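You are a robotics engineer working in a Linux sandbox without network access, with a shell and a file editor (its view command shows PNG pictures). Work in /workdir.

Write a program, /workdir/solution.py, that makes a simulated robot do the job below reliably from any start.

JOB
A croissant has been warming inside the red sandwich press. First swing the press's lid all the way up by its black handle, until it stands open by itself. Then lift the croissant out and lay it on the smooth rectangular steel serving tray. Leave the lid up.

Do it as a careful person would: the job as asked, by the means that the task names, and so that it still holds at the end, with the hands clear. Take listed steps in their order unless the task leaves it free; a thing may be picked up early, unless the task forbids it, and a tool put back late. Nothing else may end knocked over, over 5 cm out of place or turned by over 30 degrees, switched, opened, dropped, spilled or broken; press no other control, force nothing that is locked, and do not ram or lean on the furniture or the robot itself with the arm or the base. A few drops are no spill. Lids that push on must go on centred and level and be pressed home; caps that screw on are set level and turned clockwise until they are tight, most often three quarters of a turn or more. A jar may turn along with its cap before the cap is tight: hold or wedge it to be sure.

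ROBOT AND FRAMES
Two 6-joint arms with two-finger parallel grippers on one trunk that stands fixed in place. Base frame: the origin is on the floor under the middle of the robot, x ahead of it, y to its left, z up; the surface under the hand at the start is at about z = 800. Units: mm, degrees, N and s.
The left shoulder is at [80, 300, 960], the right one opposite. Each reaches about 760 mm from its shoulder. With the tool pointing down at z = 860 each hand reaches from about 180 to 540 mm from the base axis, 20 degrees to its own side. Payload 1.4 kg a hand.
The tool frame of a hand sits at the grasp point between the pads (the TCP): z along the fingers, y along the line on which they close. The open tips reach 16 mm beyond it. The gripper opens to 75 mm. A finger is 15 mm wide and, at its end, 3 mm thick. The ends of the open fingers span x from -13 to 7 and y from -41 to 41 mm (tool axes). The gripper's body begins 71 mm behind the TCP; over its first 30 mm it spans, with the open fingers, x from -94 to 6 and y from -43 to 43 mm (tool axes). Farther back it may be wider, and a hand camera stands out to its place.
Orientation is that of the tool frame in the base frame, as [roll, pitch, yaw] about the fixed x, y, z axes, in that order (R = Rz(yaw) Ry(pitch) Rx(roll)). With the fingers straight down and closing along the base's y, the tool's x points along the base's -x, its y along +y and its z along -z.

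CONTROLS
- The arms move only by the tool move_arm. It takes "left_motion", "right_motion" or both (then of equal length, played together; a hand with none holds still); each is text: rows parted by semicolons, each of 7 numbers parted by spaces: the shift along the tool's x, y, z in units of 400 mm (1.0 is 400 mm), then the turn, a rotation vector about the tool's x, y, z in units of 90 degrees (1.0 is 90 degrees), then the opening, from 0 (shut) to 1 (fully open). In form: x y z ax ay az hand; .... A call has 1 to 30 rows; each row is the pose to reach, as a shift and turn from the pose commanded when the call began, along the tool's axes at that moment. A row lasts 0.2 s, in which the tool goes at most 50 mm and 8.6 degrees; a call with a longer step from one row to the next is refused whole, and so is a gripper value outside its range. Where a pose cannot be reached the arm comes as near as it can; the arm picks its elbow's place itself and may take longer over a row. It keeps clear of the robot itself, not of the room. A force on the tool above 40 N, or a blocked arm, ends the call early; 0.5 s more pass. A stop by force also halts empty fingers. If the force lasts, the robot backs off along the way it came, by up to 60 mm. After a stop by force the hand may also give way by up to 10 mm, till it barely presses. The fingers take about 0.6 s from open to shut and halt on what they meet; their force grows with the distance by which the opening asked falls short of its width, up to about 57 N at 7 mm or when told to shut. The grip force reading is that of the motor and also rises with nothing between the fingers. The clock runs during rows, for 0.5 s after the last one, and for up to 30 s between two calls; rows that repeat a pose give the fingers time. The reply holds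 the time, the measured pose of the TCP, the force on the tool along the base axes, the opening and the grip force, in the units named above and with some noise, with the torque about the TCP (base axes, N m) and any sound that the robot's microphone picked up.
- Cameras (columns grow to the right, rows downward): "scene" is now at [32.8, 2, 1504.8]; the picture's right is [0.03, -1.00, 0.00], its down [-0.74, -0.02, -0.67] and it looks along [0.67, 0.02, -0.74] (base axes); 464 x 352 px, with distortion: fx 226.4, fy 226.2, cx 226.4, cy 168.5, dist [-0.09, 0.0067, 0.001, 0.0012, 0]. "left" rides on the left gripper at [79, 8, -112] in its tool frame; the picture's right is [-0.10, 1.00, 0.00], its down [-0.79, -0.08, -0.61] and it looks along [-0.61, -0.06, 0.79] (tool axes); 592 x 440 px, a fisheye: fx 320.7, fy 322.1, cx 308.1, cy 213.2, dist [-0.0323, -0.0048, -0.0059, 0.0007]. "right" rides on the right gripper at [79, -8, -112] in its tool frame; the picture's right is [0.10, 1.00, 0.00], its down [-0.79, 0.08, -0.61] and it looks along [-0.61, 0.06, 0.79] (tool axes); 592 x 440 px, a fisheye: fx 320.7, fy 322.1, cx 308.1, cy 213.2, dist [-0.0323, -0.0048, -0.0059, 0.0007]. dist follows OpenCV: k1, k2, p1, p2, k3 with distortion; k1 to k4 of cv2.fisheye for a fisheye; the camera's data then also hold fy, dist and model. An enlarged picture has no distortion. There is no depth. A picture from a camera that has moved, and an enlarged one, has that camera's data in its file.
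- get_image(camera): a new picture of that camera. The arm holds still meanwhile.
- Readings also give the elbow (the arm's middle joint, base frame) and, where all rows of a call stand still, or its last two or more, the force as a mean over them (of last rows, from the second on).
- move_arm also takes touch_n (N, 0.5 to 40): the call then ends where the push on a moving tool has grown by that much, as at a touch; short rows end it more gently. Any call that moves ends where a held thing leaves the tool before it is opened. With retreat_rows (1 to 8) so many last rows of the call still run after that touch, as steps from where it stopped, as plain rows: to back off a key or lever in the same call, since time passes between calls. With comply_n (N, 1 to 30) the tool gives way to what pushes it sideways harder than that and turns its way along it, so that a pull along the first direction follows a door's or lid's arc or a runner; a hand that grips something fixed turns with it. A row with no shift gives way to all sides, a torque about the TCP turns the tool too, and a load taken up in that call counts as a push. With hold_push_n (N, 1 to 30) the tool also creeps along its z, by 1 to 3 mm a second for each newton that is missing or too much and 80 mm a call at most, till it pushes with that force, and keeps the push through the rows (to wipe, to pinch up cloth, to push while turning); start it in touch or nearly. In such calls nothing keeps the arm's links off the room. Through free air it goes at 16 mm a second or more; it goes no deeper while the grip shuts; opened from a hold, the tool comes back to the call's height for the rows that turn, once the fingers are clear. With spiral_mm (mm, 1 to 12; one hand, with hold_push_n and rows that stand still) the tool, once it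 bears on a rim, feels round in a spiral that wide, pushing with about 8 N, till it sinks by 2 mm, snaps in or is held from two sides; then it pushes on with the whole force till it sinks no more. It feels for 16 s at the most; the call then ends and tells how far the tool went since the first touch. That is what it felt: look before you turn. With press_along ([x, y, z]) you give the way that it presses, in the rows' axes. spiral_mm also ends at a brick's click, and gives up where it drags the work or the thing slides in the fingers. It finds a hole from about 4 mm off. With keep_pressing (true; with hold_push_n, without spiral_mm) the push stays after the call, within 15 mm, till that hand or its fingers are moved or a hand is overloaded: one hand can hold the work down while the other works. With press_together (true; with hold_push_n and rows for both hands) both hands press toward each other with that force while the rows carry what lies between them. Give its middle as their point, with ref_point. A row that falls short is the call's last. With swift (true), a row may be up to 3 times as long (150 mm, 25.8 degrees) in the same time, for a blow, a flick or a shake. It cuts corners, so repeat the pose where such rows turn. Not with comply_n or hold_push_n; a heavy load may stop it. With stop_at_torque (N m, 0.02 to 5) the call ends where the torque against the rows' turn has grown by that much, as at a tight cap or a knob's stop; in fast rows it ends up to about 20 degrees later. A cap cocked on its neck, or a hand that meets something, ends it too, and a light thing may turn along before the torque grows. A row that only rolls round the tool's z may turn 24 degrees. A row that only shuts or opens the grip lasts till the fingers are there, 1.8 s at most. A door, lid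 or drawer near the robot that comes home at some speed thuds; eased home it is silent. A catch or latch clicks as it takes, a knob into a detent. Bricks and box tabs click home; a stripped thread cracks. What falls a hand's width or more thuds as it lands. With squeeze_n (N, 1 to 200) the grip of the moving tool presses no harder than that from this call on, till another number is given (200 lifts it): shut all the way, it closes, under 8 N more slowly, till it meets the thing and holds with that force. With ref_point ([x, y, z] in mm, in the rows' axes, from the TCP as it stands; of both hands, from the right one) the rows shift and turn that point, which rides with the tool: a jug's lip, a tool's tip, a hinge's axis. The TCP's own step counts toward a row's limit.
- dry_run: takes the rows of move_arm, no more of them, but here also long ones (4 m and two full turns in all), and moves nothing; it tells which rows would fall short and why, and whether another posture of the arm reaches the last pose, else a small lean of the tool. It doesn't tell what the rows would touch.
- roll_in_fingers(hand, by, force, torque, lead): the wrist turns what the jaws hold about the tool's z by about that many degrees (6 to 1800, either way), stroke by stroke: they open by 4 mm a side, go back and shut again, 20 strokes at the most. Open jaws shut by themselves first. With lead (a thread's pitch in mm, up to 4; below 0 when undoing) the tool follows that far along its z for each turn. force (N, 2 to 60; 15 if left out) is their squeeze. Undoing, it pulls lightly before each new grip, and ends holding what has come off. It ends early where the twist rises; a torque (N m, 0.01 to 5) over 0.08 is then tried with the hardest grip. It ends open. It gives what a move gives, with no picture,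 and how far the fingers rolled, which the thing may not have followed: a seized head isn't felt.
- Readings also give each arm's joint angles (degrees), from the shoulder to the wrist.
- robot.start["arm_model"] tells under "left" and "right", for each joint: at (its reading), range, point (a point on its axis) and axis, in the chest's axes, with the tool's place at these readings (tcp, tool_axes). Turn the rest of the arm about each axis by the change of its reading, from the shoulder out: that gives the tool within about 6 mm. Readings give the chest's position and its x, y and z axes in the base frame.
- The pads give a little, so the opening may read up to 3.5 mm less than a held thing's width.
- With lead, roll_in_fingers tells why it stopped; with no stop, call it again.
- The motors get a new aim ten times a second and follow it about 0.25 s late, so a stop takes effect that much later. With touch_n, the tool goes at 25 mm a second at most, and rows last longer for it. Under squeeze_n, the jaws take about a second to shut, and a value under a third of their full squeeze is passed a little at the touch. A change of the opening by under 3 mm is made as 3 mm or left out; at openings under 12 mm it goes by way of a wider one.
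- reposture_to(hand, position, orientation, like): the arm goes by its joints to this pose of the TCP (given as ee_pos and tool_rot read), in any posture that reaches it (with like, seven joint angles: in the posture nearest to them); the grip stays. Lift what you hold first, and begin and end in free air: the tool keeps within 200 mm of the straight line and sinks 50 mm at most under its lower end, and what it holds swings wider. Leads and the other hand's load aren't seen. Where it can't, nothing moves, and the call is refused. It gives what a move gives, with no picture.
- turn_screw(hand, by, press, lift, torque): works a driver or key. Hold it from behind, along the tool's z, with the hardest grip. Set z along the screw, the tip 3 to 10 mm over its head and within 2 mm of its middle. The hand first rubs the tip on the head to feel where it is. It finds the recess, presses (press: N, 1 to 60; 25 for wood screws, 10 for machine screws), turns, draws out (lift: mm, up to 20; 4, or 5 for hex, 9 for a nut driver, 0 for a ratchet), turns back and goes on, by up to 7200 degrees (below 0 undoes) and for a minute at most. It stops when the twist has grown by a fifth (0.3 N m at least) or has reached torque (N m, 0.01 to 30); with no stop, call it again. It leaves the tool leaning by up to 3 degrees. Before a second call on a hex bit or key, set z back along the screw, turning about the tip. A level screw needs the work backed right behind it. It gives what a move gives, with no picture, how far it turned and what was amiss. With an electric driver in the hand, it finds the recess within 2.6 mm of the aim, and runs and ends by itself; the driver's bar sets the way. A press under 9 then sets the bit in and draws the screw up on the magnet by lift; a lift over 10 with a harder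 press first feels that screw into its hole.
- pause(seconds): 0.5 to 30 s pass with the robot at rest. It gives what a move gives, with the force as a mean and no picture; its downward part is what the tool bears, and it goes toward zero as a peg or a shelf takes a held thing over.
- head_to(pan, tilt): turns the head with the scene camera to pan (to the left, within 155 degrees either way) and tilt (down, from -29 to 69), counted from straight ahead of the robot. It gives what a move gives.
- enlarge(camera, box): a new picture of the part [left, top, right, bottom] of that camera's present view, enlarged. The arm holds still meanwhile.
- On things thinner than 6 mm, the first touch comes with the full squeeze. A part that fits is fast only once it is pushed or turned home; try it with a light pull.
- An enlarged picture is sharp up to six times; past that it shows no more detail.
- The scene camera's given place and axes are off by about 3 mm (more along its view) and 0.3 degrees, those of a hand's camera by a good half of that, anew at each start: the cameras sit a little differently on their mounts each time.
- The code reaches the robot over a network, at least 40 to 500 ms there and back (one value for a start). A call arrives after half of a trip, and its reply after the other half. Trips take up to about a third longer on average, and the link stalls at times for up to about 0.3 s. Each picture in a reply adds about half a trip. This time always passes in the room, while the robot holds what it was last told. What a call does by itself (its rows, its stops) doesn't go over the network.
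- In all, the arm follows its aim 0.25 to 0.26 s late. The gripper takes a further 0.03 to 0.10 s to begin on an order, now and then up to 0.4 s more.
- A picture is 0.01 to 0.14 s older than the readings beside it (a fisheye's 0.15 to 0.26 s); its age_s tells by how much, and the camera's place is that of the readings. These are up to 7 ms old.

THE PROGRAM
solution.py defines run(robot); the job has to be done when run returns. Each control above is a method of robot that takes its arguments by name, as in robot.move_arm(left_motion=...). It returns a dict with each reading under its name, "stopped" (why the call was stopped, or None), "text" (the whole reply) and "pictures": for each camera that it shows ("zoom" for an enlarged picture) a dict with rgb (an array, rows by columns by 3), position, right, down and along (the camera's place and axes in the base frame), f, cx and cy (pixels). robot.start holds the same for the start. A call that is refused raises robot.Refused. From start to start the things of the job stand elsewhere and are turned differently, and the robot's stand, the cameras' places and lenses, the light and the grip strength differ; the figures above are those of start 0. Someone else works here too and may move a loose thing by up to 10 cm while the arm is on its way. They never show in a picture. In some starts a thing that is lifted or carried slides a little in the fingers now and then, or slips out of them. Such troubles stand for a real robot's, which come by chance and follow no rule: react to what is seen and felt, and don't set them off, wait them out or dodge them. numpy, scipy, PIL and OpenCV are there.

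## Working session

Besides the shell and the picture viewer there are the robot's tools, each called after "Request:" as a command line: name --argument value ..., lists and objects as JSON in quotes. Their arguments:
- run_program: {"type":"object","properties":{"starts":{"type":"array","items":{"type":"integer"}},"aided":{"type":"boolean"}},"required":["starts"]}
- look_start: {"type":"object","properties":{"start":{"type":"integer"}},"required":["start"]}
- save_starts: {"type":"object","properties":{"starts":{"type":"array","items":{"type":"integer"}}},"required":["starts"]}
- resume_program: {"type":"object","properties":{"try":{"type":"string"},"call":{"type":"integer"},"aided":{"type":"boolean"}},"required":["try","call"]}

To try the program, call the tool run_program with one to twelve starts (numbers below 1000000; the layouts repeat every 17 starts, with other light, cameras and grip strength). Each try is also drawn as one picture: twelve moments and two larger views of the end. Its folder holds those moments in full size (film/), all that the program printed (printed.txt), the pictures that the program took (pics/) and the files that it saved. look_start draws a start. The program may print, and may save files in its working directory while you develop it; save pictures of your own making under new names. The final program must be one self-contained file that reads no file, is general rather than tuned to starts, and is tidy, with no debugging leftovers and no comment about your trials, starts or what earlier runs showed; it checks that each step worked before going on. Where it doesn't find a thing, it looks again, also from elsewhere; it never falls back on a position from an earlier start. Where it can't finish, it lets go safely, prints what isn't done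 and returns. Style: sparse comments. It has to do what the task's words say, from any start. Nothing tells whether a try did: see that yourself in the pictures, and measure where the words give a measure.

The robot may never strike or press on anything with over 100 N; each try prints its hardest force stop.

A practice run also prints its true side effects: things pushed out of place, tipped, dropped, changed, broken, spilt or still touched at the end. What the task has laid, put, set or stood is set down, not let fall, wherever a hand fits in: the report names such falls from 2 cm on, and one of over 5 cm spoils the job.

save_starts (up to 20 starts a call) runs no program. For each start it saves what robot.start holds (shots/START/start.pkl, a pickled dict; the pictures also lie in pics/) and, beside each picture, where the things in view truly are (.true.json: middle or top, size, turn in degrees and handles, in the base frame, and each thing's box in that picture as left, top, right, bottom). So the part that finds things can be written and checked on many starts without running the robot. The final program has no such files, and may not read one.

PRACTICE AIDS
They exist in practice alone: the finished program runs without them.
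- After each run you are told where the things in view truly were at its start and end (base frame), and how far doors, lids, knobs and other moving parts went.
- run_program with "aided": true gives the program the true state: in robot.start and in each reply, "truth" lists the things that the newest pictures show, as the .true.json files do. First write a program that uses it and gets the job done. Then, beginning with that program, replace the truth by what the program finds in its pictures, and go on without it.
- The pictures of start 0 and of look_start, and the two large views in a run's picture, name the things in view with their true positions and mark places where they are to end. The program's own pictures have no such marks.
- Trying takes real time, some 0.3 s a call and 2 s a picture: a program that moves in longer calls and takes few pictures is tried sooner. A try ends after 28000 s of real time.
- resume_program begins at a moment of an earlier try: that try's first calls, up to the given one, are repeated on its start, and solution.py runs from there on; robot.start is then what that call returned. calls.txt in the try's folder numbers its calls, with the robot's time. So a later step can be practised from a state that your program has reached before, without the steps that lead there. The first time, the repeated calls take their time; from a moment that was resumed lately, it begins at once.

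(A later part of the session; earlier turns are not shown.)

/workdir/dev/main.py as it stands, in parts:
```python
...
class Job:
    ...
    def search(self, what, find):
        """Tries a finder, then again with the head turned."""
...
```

Request:
run_program --starts '[2010,2008,999983]' --aided true

```text
start 2010: the program ran to its end; ended at 96 s after 78 calls; force stops 0; side effects: none; picture: runs/026_start2010/film.png
truly, at the start (base frame, mm): sandwich press plate middle [595.0, 190.0, 903.0], turned to 4.3 degrees (shut 0.0, open 100.0); wholemeal croissant middle [567.0, 190.0, 869.0]; serving tray middle [539.0, -157.0, 807.0], turned -81.0 degrees; ham and cheese sandwich middle [390.0, 430.0, 815.0]; syrup bottle middle [520.0, -370.0, 920.0], turned -180.0 degrees; sandwich press switch middle [479.0, 80.0, 828.0], turned to -7.0 degrees (shut -7.0, open 7.0); sandwich press middle [616.0, 190.0, 834.0], turned -90.0 degrees
truly, at the end (base frame, mm): sandwich press plate middle [779.0, 190.0, 1006.0], turned to 100.0 degrees (shut 0.0, open 100.0); wholemeal croissant middle [511.0, -185.0, 820.0]; serving tray middle [539.0, -157.0, 807.0], turned -81.0 degrees; ham and cheese sandwich middle [390.0, 430.0, 815.0]; syrup bottle middle [520.0, -370.0, 920.0], turned -180.0 degrees; sandwich press switch middle [479.0, 80.0, 828.0], turned to -7.0 degrees (shut -7.0, open 7.0); sandwich press middle [616.0, 190.0, 834.0], turned -90.0 degrees; cream key middle [615.0, 565.0, 1085.0], slid to -0.0 (shut 0.0, open 4.0)
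truly, parts that move: sandwich press plate turns from 0 (shut) to 100 (open) degrees: 4.3 at the start, 4.3 to 100 on the way, 100 at the end; sandwich press switch turns from -7 (shut) to 7 (open) degrees: -7 at the start, -7 to -7 on the way, -7 at the end; cream key slides from 0 (shut) to 4 (open) mm: -0 at the start, -0 to -0 on the way, -0 at the end; cream well lid turns from 0 (shut) to 88 (open) degrees: -0 at the start, -0 to -0 on the way, -0 at the end
Done: the lid stands open and the croissant lies on the tray.

start 2008: the program ran to its end; ended at 104 s after 80 calls; force stops 0; side effects: none; picture: runs/026_start2008/film.png
truly, at the start (base frame, mm): sandwich press plate middle [595.0, 190.0, 903.0], turned to 4.3 degrees (shut 0.0, open 100.0); wholemeal croissant middle [567.0, 190.0, 869.0]; serving tray middle [455.0, -155.0, 807.0], turned 116.0 degrees; ham and cheese sandwich middle [390.0, 430.0, 815.0]; syrup bottle middle [520.0, -370.0, 920.0], turned -180.0 degrees; sandwich press switch middle [479.0, 80.0, 828.0], turned to -7.0 degrees (shut -7.0, open 7.0); sandwich press middle [616.0, 190.0, 834.0], turned -90.0 degrees
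truly, at the end (base frame, mm): sandwich press plate middle [779.0, 190.0, 1006.0], turned to 100.0 degrees (shut 0.0, open 100.0); wholemeal croissant middle [451.0, -166.0, 820.0]; serving tray middle [453.0, -154.0, 807.0], turned 117.0 degrees; ham and cheese sandwich middle [390.0, 430.0, 815.0]; syrup bottle middle [520.0, -370.0, 920.0], turned -180.0 degrees; sandwich press switch middle [479.0, 80.0, 828.0], turned to -7.0 degrees (shut -7.0, open 7.0); sandwich press middle [616.0, 190.0, 834.0], turned -90.0 degrees
truly, parts that move: sandwich press plate turns from 0 (shut) to 100 (open) degrees: 4.3 at the start, 4.3 to 100 on the way, 100 at the end; sandwich press switch turns from -7 (shut) to 7 (open) degrees: -7 at the start, -7 to -7 on the way, -7 at the end; cream key slides from 0 (shut) to 4 (open) mm: -0 at the start, -0 to -0 on the way, -0 at the end; cream well lid turns from 0 (shut) to 88 (open) degrees: -0 at the start, -0 to -0 on the way, -0 at the end
Done: the lid stands open and the croissant lies on the tray.

start 999983: the program ran to its end; ended at 119 s after 85 calls; force stops 0; side effects: none; picture: runs/026_start999983/film.png
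truly, at the start (base frame, mm): sandwich press plate middle [545.0, 190.0, 903.0], turned to 4.3 degrees (shut 0.0, open 100.0); wholemeal croissant middle [517.0, 190.0, 869.0]; serving tray middle [403.0, -143.0, 807.0], turned -167.0 degrees; ham and cheese sandwich middle [340.0, 430.0, 815.0]; syrup bottle middle [470.0, -370.0, 920.0], turned -180.0 degrees; sandwich press switch middle [429.0, 80.0, 828.0], turned to -7.0 degrees (shut -7.0, open 7.0); sandwich press middle [566.0, 190.0, 834.0], turned -90.0 degrees; cream key middle [565.0, 565.0, 1085.0], slid to -0.0 (shut 0.0, open 4.0)
truly, at the end (base frame, mm): sandwich press plate middle [729.0, 190.0, 1006.0], turned to 100.0 degrees (shut 0.0, open 100.0); wholemeal croissant middle [419.0, -113.0, 819.0]; serving tray middle [408.0, -145.0, 807.0], turned -168.0 degrees; ham and cheese sandwich middle [340.0, 430.0, 815.0]; syrup bottle middle [470.0, -370.0, 920.0], turned -180.0 degrees; sandwich press switch middle [429.0, 80.0, 828.0], turned to -7.0 degrees (shut -7.0, open 7.0); sandwich press middle [566.0, 190.0, 834.0], turned -90.0 degrees; cream key middle [565.0, 565.0, 1085.0], slid to -0.0 (shut 0.0, open 4.0)
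truly, parts that move: sandwich press plate turns from 0 (shut) to 100 (open) degrees: 4.3 at the start, 4.1 to 100 on the way, 100 at the end; sandwich press switch turns from -7 (shut) to 7 (open) degrees: -7 at the start, -7 to -7 on the way, -7 at the end; cream key slides from 0 (shut) to 4 (open) mm: -0 at the start, -0 to -0 on the way, -0 at the end; cream well lid turns from 0 (shut) to 88 (open) degrees: -0 at the start, -0 to -0 on the way, -0 at the end
Done: the lid stands open and the croissant lies on the tray.
```

```bash
cd /workdir && cp dev/main.py solution.py && cp dev/main.py dev/final_v3.py && for d in runs/026_*; do echo $d; grep -E "match_croissant|set_down|move_croissant.withdraw|serve.move_croissant t|croissant', " $d/log.txt | cut -c1-170 | awk '/set_down/{a[n++]=$0;next}{if(n){for(i=n-4;i<n;i++)print a[i];n=0} print}'; done
```

```text
runs/026_start2008
  pic 0 start ('ess plate', [733.0, 190.0, 871.0], 4.3) ('croissant', [567.0, 190.0, 869.0], '') ('ving tray', [455.0, -155.0, 807.0], 116.0)
  pic 8 see_press.track_press ('ess plate', [734.0, 190.0, 871.0], 79.7) ('croissant', [569.0, 190.0, 873.0], '')
    match_croissant [564.3 192.8 873.   -0.5] 0.82
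    match_croissant [562.7 191.3 873.   -0.7] 0.93
  pic 19 pick.sight ('croissant', [569.0, 190.0, 873.0], '')
  pic 20 g.holds_croissant ('croissant', [573.0, 190.0, 896.0], '')
  pic 22 g.holds_croissant ('croissant', [448.0, -162.0, 850.0], '')
  pic 23 recheck_tray.tray_near ('croissant', [448.0, -162.0, 850.0], '')
l lay.set_down t89 p [ 450.9 -163.5  835.2] lead [-2.9  0.4 -4.2] [ 0.7  0.7 -0.1] F [ 5. -4.  1.] w 39.2 sl 16  
l lay.set_down t90 p [ 452.9 -165.3  838.5] lead [-4.9  2.2 -4.6] [ 1.3  1.2 -0.2] F [-2.  2.  1.] w 57.2 sl 16  
l lay.set_down t91 p [ 449.5 -162.6  841.4] lead [-1.5 -0.5 -4.6] [ 0.4  0.1 -0.2] F [-3.  2. -1.] w 75.0 sl 15  
l lay.set_down t92 p [ 448.6 -161.7  853.9] lead [-0.6 -1.4  0.9] [ 0.  -0.3 -0.3] F [-4.  3. -1.] w 75.0 sl 12  
l serve.move_croissant t93 p [ 448.5 -161.7  853.8] lead [-0.5 -1.4  1. ] [ 0.  -0.3 -0.3] F [-4.  3. -0.] w 75.0 sl 12  
l move_croissant.withdraw t95 p [ 448.1 -134.8  900.5] lead [-1.1  0.6  6.8] [-0.5 -0.2 -0.3] F [-1. -1.  0.] w 75.0 sl 17  
  pic 24 see_press.track_press ('croissant', [451.0, -166.0, 820.0], '') ('ving tray', [453.0, -154.0, 807.0], 117.0)
    match_croissant [ 447.  -160.8  821.   -39.6] 0.74
    match_croissant [ 439.9 -159.1  821.   -39.9] 0.8
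runs/026_start2010
  pic 0 start ('ess plate', [733.0, 190.0, 871.0], 4.3) ('croissant', [567.0, 190.0, 869.0], '') ('ving tray', [539.0, -157.0, 807.0], -81.0)
  pic 6 see_press.track_press ('ess plate', [734.0, 190.0, 871.0], 78.8) ('croissant', [569.0, 190.0, 873.0], '')
  pic 9 see_press.track_press ('ess plate', [734.0, 190.0, 871.0], 100.0) ('croissant', [569.0, 190.0, 873.0], '')
    match_croissant [575.2 186.5 873.   -1.1] 0.85
    match_croissant [575.  186.6 873.   -0.8] 0.95
  pic 18 g.holds_croissant ('croissant', [569.0, 189.0, 894.0], '')
  pic 19 recheck_tray.tray_near ('croissant', [569.0, 189.0, 894.0], '')
l lay.set_down t82 p [ 510.2 -177.1  843. ] lead [-0.2 -2.2  4.1] [-0.6 -0.5 -0.2] F [-7.  5. -0.] w 29.6 sl 15  
l lay.set_down t83 p [ 512.7 -178.7  851.2] lead [-2.7 -0.6  1.2] [-0.2  0.1 -0.3] F [ 3. -3. -0.] w 52.8 sl 14  
l lay.set_down t84 p [ 512.5 -178.6  853.3] lead [-2.5 -0.7  4.4] [-0.3  0.1 -0.2] F [ 1.  0. -0.] w 74.8 sl 14  
l lay.set_down t85 p [ 510.2 -177.1  861.8] lead [-0.2 -2.2 13.9] [-0.9 -0.7 -0.1] F [ 8. -5. -2.] w 74.8 sl 12  
l serve.move_croissant t86 p [ 510.2 -177.1  861.4] lead [-0.2 -2.2 14.3] [-1.  -0.8 -0.1] F [ 1. -1. -1.] w 74.8 sl 12  
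l move_croissant.withdraw t87 p [ 501.9 -141.5  911.6] lead [-0.1  2.1  8.1] [-0.4 -0.2 -0.3] F [ 8. -4. -1.] w 74.8 sl 31  
  pic 22 see_press.track_press ('croissant', [511.0, -185.0, 820.0], '')
    match_croissant [ 514.7 -189.   821.   -33.1] 0.71
    match_croissant [ 506.  -187.6  821.   -36.2] 0.86
runs/026_start999983
  pic 0 start ('ess plate', [683.0, 190.0, 871.0], 4.3) ('croissant', [517.0, 190.0, 869.0], '') ('ving tray', [403.0, -143.0, 807.0], -167.0)
  pic 8 see_press.track_press ('ess plate', [683.0, 190.0, 871.0], 79.7) ('croissant', [519.0, 190.0, 873.0], '')
    match_croissant [517.  189.1 873.   -1.2] 0.81
    match_croissant [516.5 189.1 873.   -0.7] 0.94
  pic 20 pick.sight ('croissant', [519.0, 190.0, 873.0], '')
  pic 21 g.holds_croissant ('croissant', [524.0, 189.0, 897.0], '')
  pic 23 g.holds_croissant ('croissant', [413.0, -113.0, 844.0], '')
  pic 24 recheck_tray.tray_near ('croissant', [414.0, -113.0, 844.0], '')
l lay.set_down t102 p [ 420.3 -123.   832.4] lead [ 0.1  2.4 -5.6] [1.  0.2 0. ] F [-3.  2.  0.] w 36.3 sl 17  
l lay.set_down t103 p [ 418.3 -122.8  832.5] lead [ 2.1  2.2 -5.5] [ 0.9 -0.3  0.1] F [-2.  2.  2.] w 55.2 sl 17  
l lay.set_down t105 p [ 418.3 -122.2  833.2] lead [ 2.1  1.6 -6. ] [ 0.6 -0.2  0.2] F [-4.  3.  0.] w 75.0 sl 17  
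l lay.set_down t106 p [ 417.9 -120.6  843.5] lead [2.5 0.  1.7] [ 0.1 -0.3  0.3] F [-4.  4. -1.] w 75.0 sl 13  
l serve.move_croissant t107 p [ 418.  -120.6  843.4] lead [2.4 0.  1.8] [ 0.1 -0.3  0.3] F [-4.  3. -1.] w 75.0 sl 13  
l move_croissant.withdraw t108 p [ 432.8 -112.3  911.4] lead [-6.6  6.8 -8.4] [ 1.6  2.3 -0. ] F [-2.  0. -1.] w 75.0 sl 2  
  pic 25 see_press.track_press ('croissant', [419.0, -113.0, 819.0], '') ('ving tray', [408.0, -145.0, 807.0], -168.0)
    match_croissant [ 416.  -113.6  821.   -26.4] 0.78
    match_croissant [ 410.2 -114.5  821.   -30.5] 0.89
```

```bash
cd /workdir && md5sum solution.py dev/main.py; sed -n '/pic 18/,/pic 22/p' runs/026_start2010/log.txt | cut -c1-200; echo; for d in runs/01[12]_* runs/020_* runs/02[356]_*; do [ -f $d/log.txt ] && echo "$(basename $d) $(grep 'set_down' $d/log.txt | sed -E 's/.* p \[ *([-0-9.]+) +([-0-9.]+) +([-0-9.]+) *\] lead \[ *([-0-9.]+) +([-0-9.]+) +([-0-9.]+) *\].*/\3(\6)/' | tr '\n' ' ' | cut -c1-190)"; done
```

```text
3b650581ee7434ec799aa5d16a0de2c4  solution.py
3b650581ee7434ec799aa5d16a0de2c4  dev/main.py
  pic 18 g.holds_croissant ('croissant', [569.0, 189.0, 894.0], '')
    holds_croissant left True
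  pic 19 recheck_tray.tray_near ('croissant', [569.0, 189.0, 894.0], '')
    match_tray [ 534.5 -160.5] 100.0 0.81
    plan_lay left 778 [ 517.7 -176.3  832.7] [ 16.2 -67.1 -72.4] [-55.  -67.   49.9]
l carry.travel t76 p [ 512.  -172.7  868.1] lead [ 0.4 -3.2 -2.1] [-0.4  0.3  0.1] F [-2.  1.  0.] w 29.6 sl 13  
  pic 20 g.holds_croissant
    holds_croissant left True
  pic 21 recheck_tray.tray_near
    match_tray [ 544.2 -156.2] 98.0 0.66
l set_down.steer t78 p [ 515.1 -175.7  855.3] lead [-2.3 -3.4  2.6] [-0.4  0.1 -0.1] F [ 9. -5. -2.] w 29.6 sl 12  
l set_down.steer t78 p [ 510.2 -175.1  849. ] lead [-0.2 -4.2 13.6] [-1.  -0.9 -0.3] F [10. -7. -3.] w 29.6 sl 13  
l lay.set_down t79 p [ 511.5 -176.2  847.8] lead [-1.5 -3.1  6.8] [-0.7 -0.5 -0.4] F [ 4. -2.  0.] w 29.6 sl 14  
l lay.set_down t80 p [ 511.2 -176.7  846.8] lead [-1.2 -2.6  2.3] [-0.6 -0.3 -0.3] F [ 4. -3.  0.] w 29.6 sl 15  
l lay.set_down t81 p [ 510.8 -176.5  843.2] lead [-0.8 -2.8  0.4] [-0.5 -0.3 -0.3] F [ 2. -1. -1.] w 29.6 sl 15  
l lay.set_down t82 p [ 511.2 -177.1  841.2] lead [-1.2 -2.2 -3.1] [-0.3 -0.  -0.3] F [ 4. -2.  1.] w 29.6 sl 16  
l lay.set_down t82 p [ 510.2 -177.1  843. ] lead [-0.2 -2.2  4.1] [-0.6 -0.5 -0.2] F [-7.  5. -0.] w 29.6 sl 15  
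l lay.set_down t83 p [ 512.7 -178.7  851.2] lead [-2.7 -0.6  1.2] [-0.2  0.1 -0.3] F [ 3. -3. -0.] w 52.8 sl 14  
l lay.set_down t84 p [ 512.5 -178.6  853.3] lead [-2.5 -0.7  4.4] [-0.3  0.1 -0.2] F [ 1.  0. -0.] w 74.8 sl 14  
l lay.set_down t85 p [ 510.2 -177.1  861.8] lead [-0.2 -2.2 13.9] [-0.9 -0.7 -0.1] F [ 8. -5. -2.] w 74.8 sl 12  
l serve.move_croissant t86 p [ 510.2 -177.1  861.4] lead [-0.2 -2.2 14.3] [-1.  -0.8 -0.1] F [ 1. -1. -1.] w 74.8 sl 12  
l move_croissant.withdraw t87 p [ 501.9 -141.5  911.6] lead [-0.1  2.1  8.1] [-0.4 -0.2 -0.3] F [ 8. -4. -1.] w 74.8 sl 31  
l withdraw.travel t95 p [228.8 375.8 958.4] lead [1.2 4.2 1.6] [ 0.5 -0.2  0. ] F [-3. -3. -2.] w 74.8 sl 40  
  pic 22 see_press.track_press ('croissant', [511.0, -185.0, 820.0], '')

011_start34 851.4(0.8) 848.8(-4.6) 843.4(-4.7) 840.6(-7.4) 837.1(-9.4) 837.2(-15.) 837.4(-6.2) 841.3(-6.6) 846.(-7.8) 
011_start35 857.7(-1.9) 847.6(0.2) 846.1(-3.8) 837.4(-0.6) 835.6(-4.3) 832.8(-7.) 832.6(-12.3) 833.1(-3.8) 835.3(-4.5) 837.(-4.7) 
011_start36 859.2(-0.6) 854.6(-4.) 846.2(-1.1) 841.1(-1.5) 836.6(-2.5) 833.4(-4.8) 832.6(-9.5) 832.4(-14.8) 833.1(-6.5) 835.9(-6.5) 839.3(-7.1) 
011_start37 851.6(0.1) 843.9(-0.2) 841.1(-2.9) 835.8(-3.1) 832.9(-5.7) 829.8(-8.1) 829.4(-13.2) 829.7(-4.5) 833.4(-4.9) 837.2(-5.4) 
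011_start38 854.5(1.2) 851.3(-3.6) 848.2(-6.) 841.5(-4.8) 837.8(-6.6) 833.4(-7.7) 831.4(-11.2) 829.8(-15.1) 829.6(-5.9) 835.1(-6.2) 840.6(-6.5) 
011_start40 855.5(-3.9) 848.(-4.4) 842.7(-4.6) 835.2(-2.6) 831.1(-4.) 828.7(-7.1) 826.9(-10.8) 827.(-16.4) 827.3(-7.7) 830.8(-8.2) 834.4(-8.8) 
011_start41 855.(-2.6) 850.5(-6.1) 843.(-4.1) 839.3(-5.9) 834.7(-6.8) 833.8(-11.4) 833.9(-17.) 833.7(-7.8) 836.4(-7.5) 840.(-8.2) 
011_start43 854.3(-0.5) 849.5(-3.7) 844.7(-4.4) 838.6(-3.8) 834.7(-5.4) 831.5(-7.7) 830.7(-12.4) 831.6(-4.3) 832.4(-4.5) 832.9(-4.3) 
011_start45 865.9(-0.2) 858.7(-1.) 857.7(-5.5) 853.4(-6.7) 851.(-9.8) 852.5(-2.3) 857.(-0.7) 860.3(2.1) 
011_start46 854.9(-3.9) 849.9(-6.9) 843.(-5.5) 838.(-6.) 832.4(-5.9) 827.3(-6.3) 826.2(-10.7) 826.1(-16.1) 826.4(-7.4) 827.(-7.9) 827.6(-8.3) 
011_start47 850.9(-2.7) 843.6(-3.4) 839.3(-4.6) 833.8(-4.6) 830.(-6.3) 827.1(-8.9) 826.8(-14.1) 827.2(-5.5) 828.1(-5.8) 828.3(-5.4) 
011_start48 851.2(-2.6) 846.2(-5.6) 838.1(-3.) 832.4(-2.8) 829.5(-5.4) 828.5(-9.9) 828.4(-15.3) 828.9(-6.8) 830.9(-7.9) 831.3(-7.4) 
012_start100 851.2(-2.4) 847.2(-6.4) 841.5(-6.2) 833.7(-3.9) 829.9(-5.6) 829.1(-10.3) 828.6(-15.3) 829.2(-6.9) 830.4(-6.4) 832.2(-6.5) 
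012_start101 857.3(-2.) 848.2(-0.9) 839.2(2.6) 837.4(-1.1) 835.1(-4.3) 832.8(-7.5) 833.(1.3) 838.7(-3.2) 838.4(-1.7) 
012_start102 857.8(-5.4) 848.7(-4.3) 842.6(-3.7) 839.7(-6.3) 837.5(-9.6) 837.(-14.6) 837.4(-6.) 841.2(-5.8) 845.6(-6.2) 
012_start103 857.(-1.3) 848.4(-0.7) 842.8(-0.6) 842.1(-5.4) 836.3(-5.1) 834.(-8.3) 834.1(-13.9) 834.9(-5.7) 838.4(-7.) 839.(-5.3) 
012_start104 840.6(11.2) 856.7(4.3) 845.9(7.1) 840.3(7.2) 835.9(6.1) 833.9(2.6) 833.8(-2.8) 835.3(4.7) 844.8(-1.8) 846.6(-0.6) 
012_start105 850.7(-0.) 847.(9.6) 838.8(9.8) 833.5(9.6) 831.9(5.7) 832.5(-0.4) 834.2(6.9) 835.6(8.8) 840.(7.7) 
012_start106 853.(0.4) 849.7(-4.3) 844.3(-4.4) 837.1(-2.7) 833.7(-4.8) 829.9(-6.5) 828.8(-10.9) 827.7(-15.3) 828.1(-6.7) 833.4(-7.3) 837.6(-6.8) 
012_start107 855.8(-0.3) 851.2(-3.7) 846.9(-4.9) 841.4(-4.9) 837.9(-6.9) 837.1(-11.6) 836.8(-16.8) 837.(-8.) 839.9(-8.3) 844.3(-10.) 
012_start108 862.1(-13.4) 847.9(-8.4) 842.5(-11.) 837.(-11.) 831.6(-11.1) 829.(-14.) 827.1(-17.6) 827.1(-23.1) 827.(-14.) 830.5(-14.5) 834.3(-15.2) 
012_start109 853.2(-2.7) 846.3(-3.8) 840.7(-3.7) 834.2(-2.7) 832.(-6.) 831.8(-11.3) 831.4(-16.4) 832.2(-8.2) 834.3(-8.5) 835.8(-8.3) 
012_start110 849.4(12.1) 856.8(13.4) 856.7(5.5) 853.5(3.2) 847.1(4.1) 846.2(-0.5) 844.1(-3.9) 839.9(-5.2) 839.3(4.4) 845.7(0.9) 846.7(2.8) 
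012_start111 854.4(-1.9) 848.3(-3.8) 843.6(-4.6) 838.6(-5.1) 834.4(-6.4) 833.2(-10.7) 832.6(-15.6) 833.(-7.) 833.1(-6.7) 833.9(-7.2) 
020_start64 851.1(-4.8) 843.5(-5.2) 834.(-1.2) 830.(-2.7) 826.8(-5.) 827.(-10.7) 827.8(-2.5) 828.8(-3.1) 830.1(-4.) 
020_start65 850.5(-2.5) 841.1(-1.1) 840.8(-6.3) 832.8(-3.8) 830.9(-7.4) 827.1(-9.1) 827.2(-14.7) 827.5(-6.) 828.7(-6.7) 828.9(-6.4) 
020_start66 849.4(0.2) 846.5(-4.9) 838.8(-2.7) 833.5(-2.9) 830.(-4.9) 828.6(-9.) 828.3(-14.2) 828.7(-5.6) 830.7(-5.7) 832.2(-5.4) 
020_start67 857.4(-4.1) 848.8(-3.5) 843.(-3.2) 837.7(-3.4) 832.2(-3.4) 827.(-3.7) 822.8(-5.) 822.3(-10.) 821.9(-15.1) 822.7(-6.9) 823.7(-7.8) 824.5(-8.5) 847.2(4.4) 842.3(1.3) 840.2(-2.1) 836.1(-3.5) 83
020_start68 862.2(-3.5) 853.2(-2.5) 848.5(-3.3) 841.3(-1.6) 838.4(-4.2) 834.9(-6.2) 832.3(-9.1) 830.6(-12.9) 831.6(-4.9) 836.2(-5.5) 839.7(-4.9) 
020_start69 856.2(-1.1) 847.9(-0.8) 844.3(-2.7) 840.5(-4.4) 835.6(-5.) 835.1(-10.) 835.(-15.4) 835.6(-7.) 837.9(-7.2) 840.5(-7.7) 
020_start70 847.7(7.3) 849.7(15.1) 845.9(10.9) 843.5(7.8) 843.2(2.6) 838.7(1.6) 837.3(12.) 840.9(11.4) 842.5(12.9) 
020_start71 855.5(-1.4) 849.(-2.9) 843.5(-2.9) 836.2(-1.1) 832.(-2.4) 827.6(-3.5) 824.(-5.4) 821.2(-8.1) 818.6(-11.) 818.3(-16.2) 818.7(-7.6) 821.2(-7.8) 824.8(-9.2) 846.6(7.7) 844.4(1.9) 842.2(-1.4) 83
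020_start72 857.7(-2.6) 849.6(-2.5) 843.5(-1.9) 841.5(-5.4) 837.6(-7.) 834.8(-9.7) 830.4(-10.8) 828.3(-14.2) 828.1(-19.5) 827.3(-9.7) 834.3(-9.9) 841.8(-10.6) 
020_start73 885.3(0.1) 880.4(-3.) 873.9(-2.) 868.4(-2.) 863.4(-2.5) 857.5(-2.1) 851.5(-1.6) 846.7(-2.3) 842.9(-4.) 839.7(-6.3) 836.8(-8.9) 834.9(-12.5) 835.4(-4.) 836.(2.6) 841.1(4.8) 
020_start74 851.2(0.4) 844.8(-1.2) 842.9(-4.8) 837.8(-5.2) 832.4(-5.3) 829.5(-7.9) 826.8(-10.7) 826.2(-15.6) 826.3(-6.7) 830.2(-6.6) 834.9(-7.4) 
020_start75 864.3(-1.2) 857.4(-2.3) 851.7(-2.1) 844.9(-0.8) 840.(-1.4) 835.(-1.9) 831.(-3.4) 828.7(-6.6) 826.7(-10.1) 823.9(-12.8) 824.4(-4.3) 823.6(-2.2) 825.8(-3.1) 846.2(5.) 841.8(1.4) 839.4(-1.7) 83
023_start999983 854.1(-4.) 840.2(1.9) 838.2(-1.6) 835.5(-4.4) 833.(-7.4) 835.8(-1.2) 838.6(-2.8) 840.(-3.) 
025_start2010 863.1(-4.3) 854.(-3.2) 850.7(-5.4) 843.8(-4.) 841.6(-7.3) 835.6(-6.8) 832.8(-9.5) 831.5(-13.7) 830.(-17.7) 829.9(-8.6) 835.1(-8.7) 840.5(-9.) 
026_start2008 858.5(-1.) 852.5(-3.) 848.4(-4.4) 842.1(-3.6) 839.3(-6.3) 836.1(-8.6) 835.4(-13.4) 835.2(-4.2) 838.5(-4.6) 841.4(-4.6) 853.9(0.9) 
026_start2010 855.3(2.6) 849.(13.6) 847.8(6.8) 846.8(2.3) 843.2(0.4) 841.2(-3.1) 843.(4.1) 851.2(1.2) 853.3(4.4) 861.8(13.9) 
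026_start999983 854.2(-0.9) 851.(-5.7) 844.5(-4.7) 834.9(-0.6) 833.3(-4.5) 832.1(-8.8) 831.8(-14.) 832.4(-5.6) 832.5(-5.5) 833.2(-6.) 843.5(1.7) 
```

```bash
cd /workdir && cat > dev/t16.py <<'EOF'
import re,glob,sys,numpy as np
num=lambda s:[float(x) for x in re.findall(r'-?\d+\.?\d*',s)]
for f in sorted(sum([glob.glob('/workdir/runs/'+a+'_*/log.txt') for a in sys.argv[1:]],[])):
    plan=cz=hz=None; seq=[]; out=[]
    for l in open(f):
        if l.strip().startswith('plan_lay') and '[' in l: plan=num(l.split('[')[1])[2]; lean=np.degrees(np.arccos(-num(l.split('[')[2])[2]/100))
        m=re.search(r"\('croissant', \[([^\]]*)\]",l)
        if ' p [' in l: z=num(l.split(' p [')[1].split(']')[0])[2]; ld=num(l.split('lead [')[1].split(']')[0])[2]; F=num(l.split(' F [')[1].split(']')[0])[2]
        if m and ('holds_croissant' in l or 'recheck' in l) and not seq: cz=num(m.group(1))[2]-z
        if 'set_down' in l and ' p [' in l: seq.append((z,ld,F))
        elif seq and ' p [' in l:
            k=int(np.argmin([a+b for a,b,_ in seq])); z0,l0,F0=seq[k]
            out.append('lean %2.0f end-plan %+5.1f lead %+5.1f Fz %+.0f above rest %s'%(lean,z0-plan,l0,F0,'%+.0f'%(z0+cz-820) if cz is not None else '?')); seq=[]; cz=None
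    if out: print(f.split('/')[-2],' | '.join(out))
EOF
python dev/t16.py 011 012 018 019 020 023 025 026
```

```text
011_start34 lean 25 end-plan  +4.1 lead -15.0 Fz +4 above rest +2
011_start35 lean 21 end-plan  +0.6 lead -12.3 Fz +5 above rest -0
011_start36 lean 23 end-plan  -3.7 lead -14.8 Fz +4 above rest -2
011_start37 lean 23 end-plan  -5.6 lead -13.2 Fz +1 above rest +0
011_start38 lean 37 end-plan  -3.6 lead -15.1 Fz +3 above rest +5
011_start40 lean 24 end-plan  -5.2 lead -16.4 Fz +2 above rest +4
011_start41 lean 23 end-plan  +3.3 lead -17.0 Fz +4 above rest -1
011_start43 lean 17 end-plan  -0.5 lead -12.4 Fz +4 above rest -4
011_start45 lean 35 end-plan +17.8 lead  -9.8 Fz +3 above rest +1
011_start46 lean 15 end-plan  +2.3 lead -16.1 Fz +5 above rest -3
011_start47 lean 11 end-plan  +1.8 lead -14.1 Fz +6 above rest -2
011_start48 lean 13 end-plan  -1.5 lead -15.3 Fz +5 above rest -2
012_start100 lean 15 end-plan  -3.1 lead -15.3 Fz +6 above rest ?
012_start101 lean 17 end-plan  +6.0 lead  -7.5 Fz +3 above rest ?
012_start102 lean 25 end-plan  +5.5 lead -14.6 Fz +4 above rest ?
012_start103 lean 24 end-plan  +3.8 lead -13.9 Fz +4 above rest ?
012_start104 lean 23 end-plan  +3.9 lead  -2.8 Fz +3 above rest ?
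012_start105 lean 22 end-plan  -1.6 lead  -0.4 Fz -0 above rest ?
012_start106 lean 31 end-plan  -7.3 lead -15.3 Fz +3 above rest ?
012_start107 lean 33 end-plan +10.9 lead -16.8 Fz +3 above rest ?
012_start108 lean 24 end-plan  -2.2 lead -23.1 Fz +4 above rest ?
012_start109 lean 29 end-plan  -3.6 lead -16.4 Fz +5 above rest ?
012_start110 lean 27 end-plan +10.9 lead  -5.2 Fz +2 above rest ?
012_start111 lean 15 end-plan  +7.7 lead -15.6 Fz +4 above rest ?
018_start52 lean  3 end-plan -10.3 lead  -6.2 Fz +2 above rest +11
018_start54 lean 16 end-plan  -8.6 lead -17.1 Fz +7 above rest -2
018_start56 lean  4 end-plan -10.9 lead -16.6 Fz +8 above rest -5
018_start57 lean 15 end-plan  +3.0 lead  -5.7 Fz +1 above rest +5
018_start58 lean  9 end-plan -10.3 lead -14.7 Fz +7 above rest -2
019_start51 lean 41 end-plan  -5.2 lead -22.1 Fz +4 above rest +1
019_start53 lean 21 end-plan  -5.3 lead -13.6 Fz +7 above rest +6
019_start55 lean 20 end-plan  -1.5 lead  -7.0 Fz +1 above rest +8
019_start59 lean 31 end-plan +13.2 lead  -4.1 Fz +1 above rest +10
019_start60 lean  4 end-plan  -4.1 lead -17.6 Fz +8 above rest -8
019_start61 lean 39 end-plan  -6.3 lead -18.3 Fz +5 above rest -9
019_start62 lean 33 end-plan +29.8 lead -17.6 Fz +4 above rest -7
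019_start63 lean 10 end-plan  -0.3 lead -11.5 Fz +3 above rest +5
020_start64 lean 11 end-plan  +1.4 lead -10.7 Fz +5 above rest -2
020_start65 lean 12 end-plan  -1.9 lead -14.7 Fz +5 above rest -2
020_start66 lean 20 end-plan  -4.1 lead -14.2 Fz +4 above rest -2
020_start67 lean 15 end-plan  -3.8 lead -15.1 Fz +9 above rest -8 | lean 10 end-plan  -9.6 lead -15.7 Fz +9 above rest -5
020_start68 lean 20 end-plan  -0.9 lead -12.9 Fz +3 above rest -6
020_start69 lean 22 end-plan  +1.0 lead -15.4 Fz +4 above rest +2
020_start70 lean 29 end-plan  +3.9 lead  +1.6 Fz -0 above rest +5
020_start71 lean 14 end-plan -13.7 lead -16.2 Fz +9 above rest -10 | lean 22 end-plan -15.3 lead -18.4 Fz +7 above rest -4
020_start72 lean 32 end-plan  -6.8 lead -19.5 Fz +4 above rest -2
020_start73 lean 36 end-plan  -7.4 lead -12.5 Fz +4 above rest -8
020_start74 lean 23 end-plan  -5.7 lead -15.6 Fz +2 above rest +1
020_start75 lean 21 end-plan  -5.2 lead -12.8 Fz +5 above rest -13 | lean 10 end-plan -11.5 lead -15.4 Fz +8 above rest -3
023_start999983 lean 13 end-plan  +4.5 lead  -7.4 Fz +5 above rest -4
025_start2010 lean 37 end-plan  -4.1 lead -17.7 Fz +4 above rest -1
026_start2008 lean 29 end-plan  +2.1 lead -13.4 Fz +4 above rest -0
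026_start2010 lean 44 end-plan  +8.5 lead  -3.1 Fz +1 above rest +11
026_start999983 lean 15 end-plan  +5.0 lead -14.0 Fz +4 above rest -5
```

```bash
cd /workdir && cmp solution.py dev/final_v3.py && cmp solution.py dev/main.py && echo clean && grep -cE "pickle|Spy|log\(\*|truth" solution.py; grep -n "#" solution.py | grep -v -- "-----"
```

```text
clean
0
517:    # looking
571:    # moving
586:    # the lid
673:                # At full stretch, a new grip nearer the fingertips takes the lid the rest of the way.
700:    # the croissant
705:            # Close up, the dark grill plate shows a crust-coloured sheen, so dim pixels are left out.
777:            # The patch's size gives a height that the hand cannot have, so the height is held.
810:        # A large sideways offset may be the croissant's own, so only a usual amount is kept.
851:        # The lower finger of a leaning hand sinks as it opens, so the hand rises with it.
855:        # A fingertip that still bears on the tray would drag it along as the hand backs out.
```

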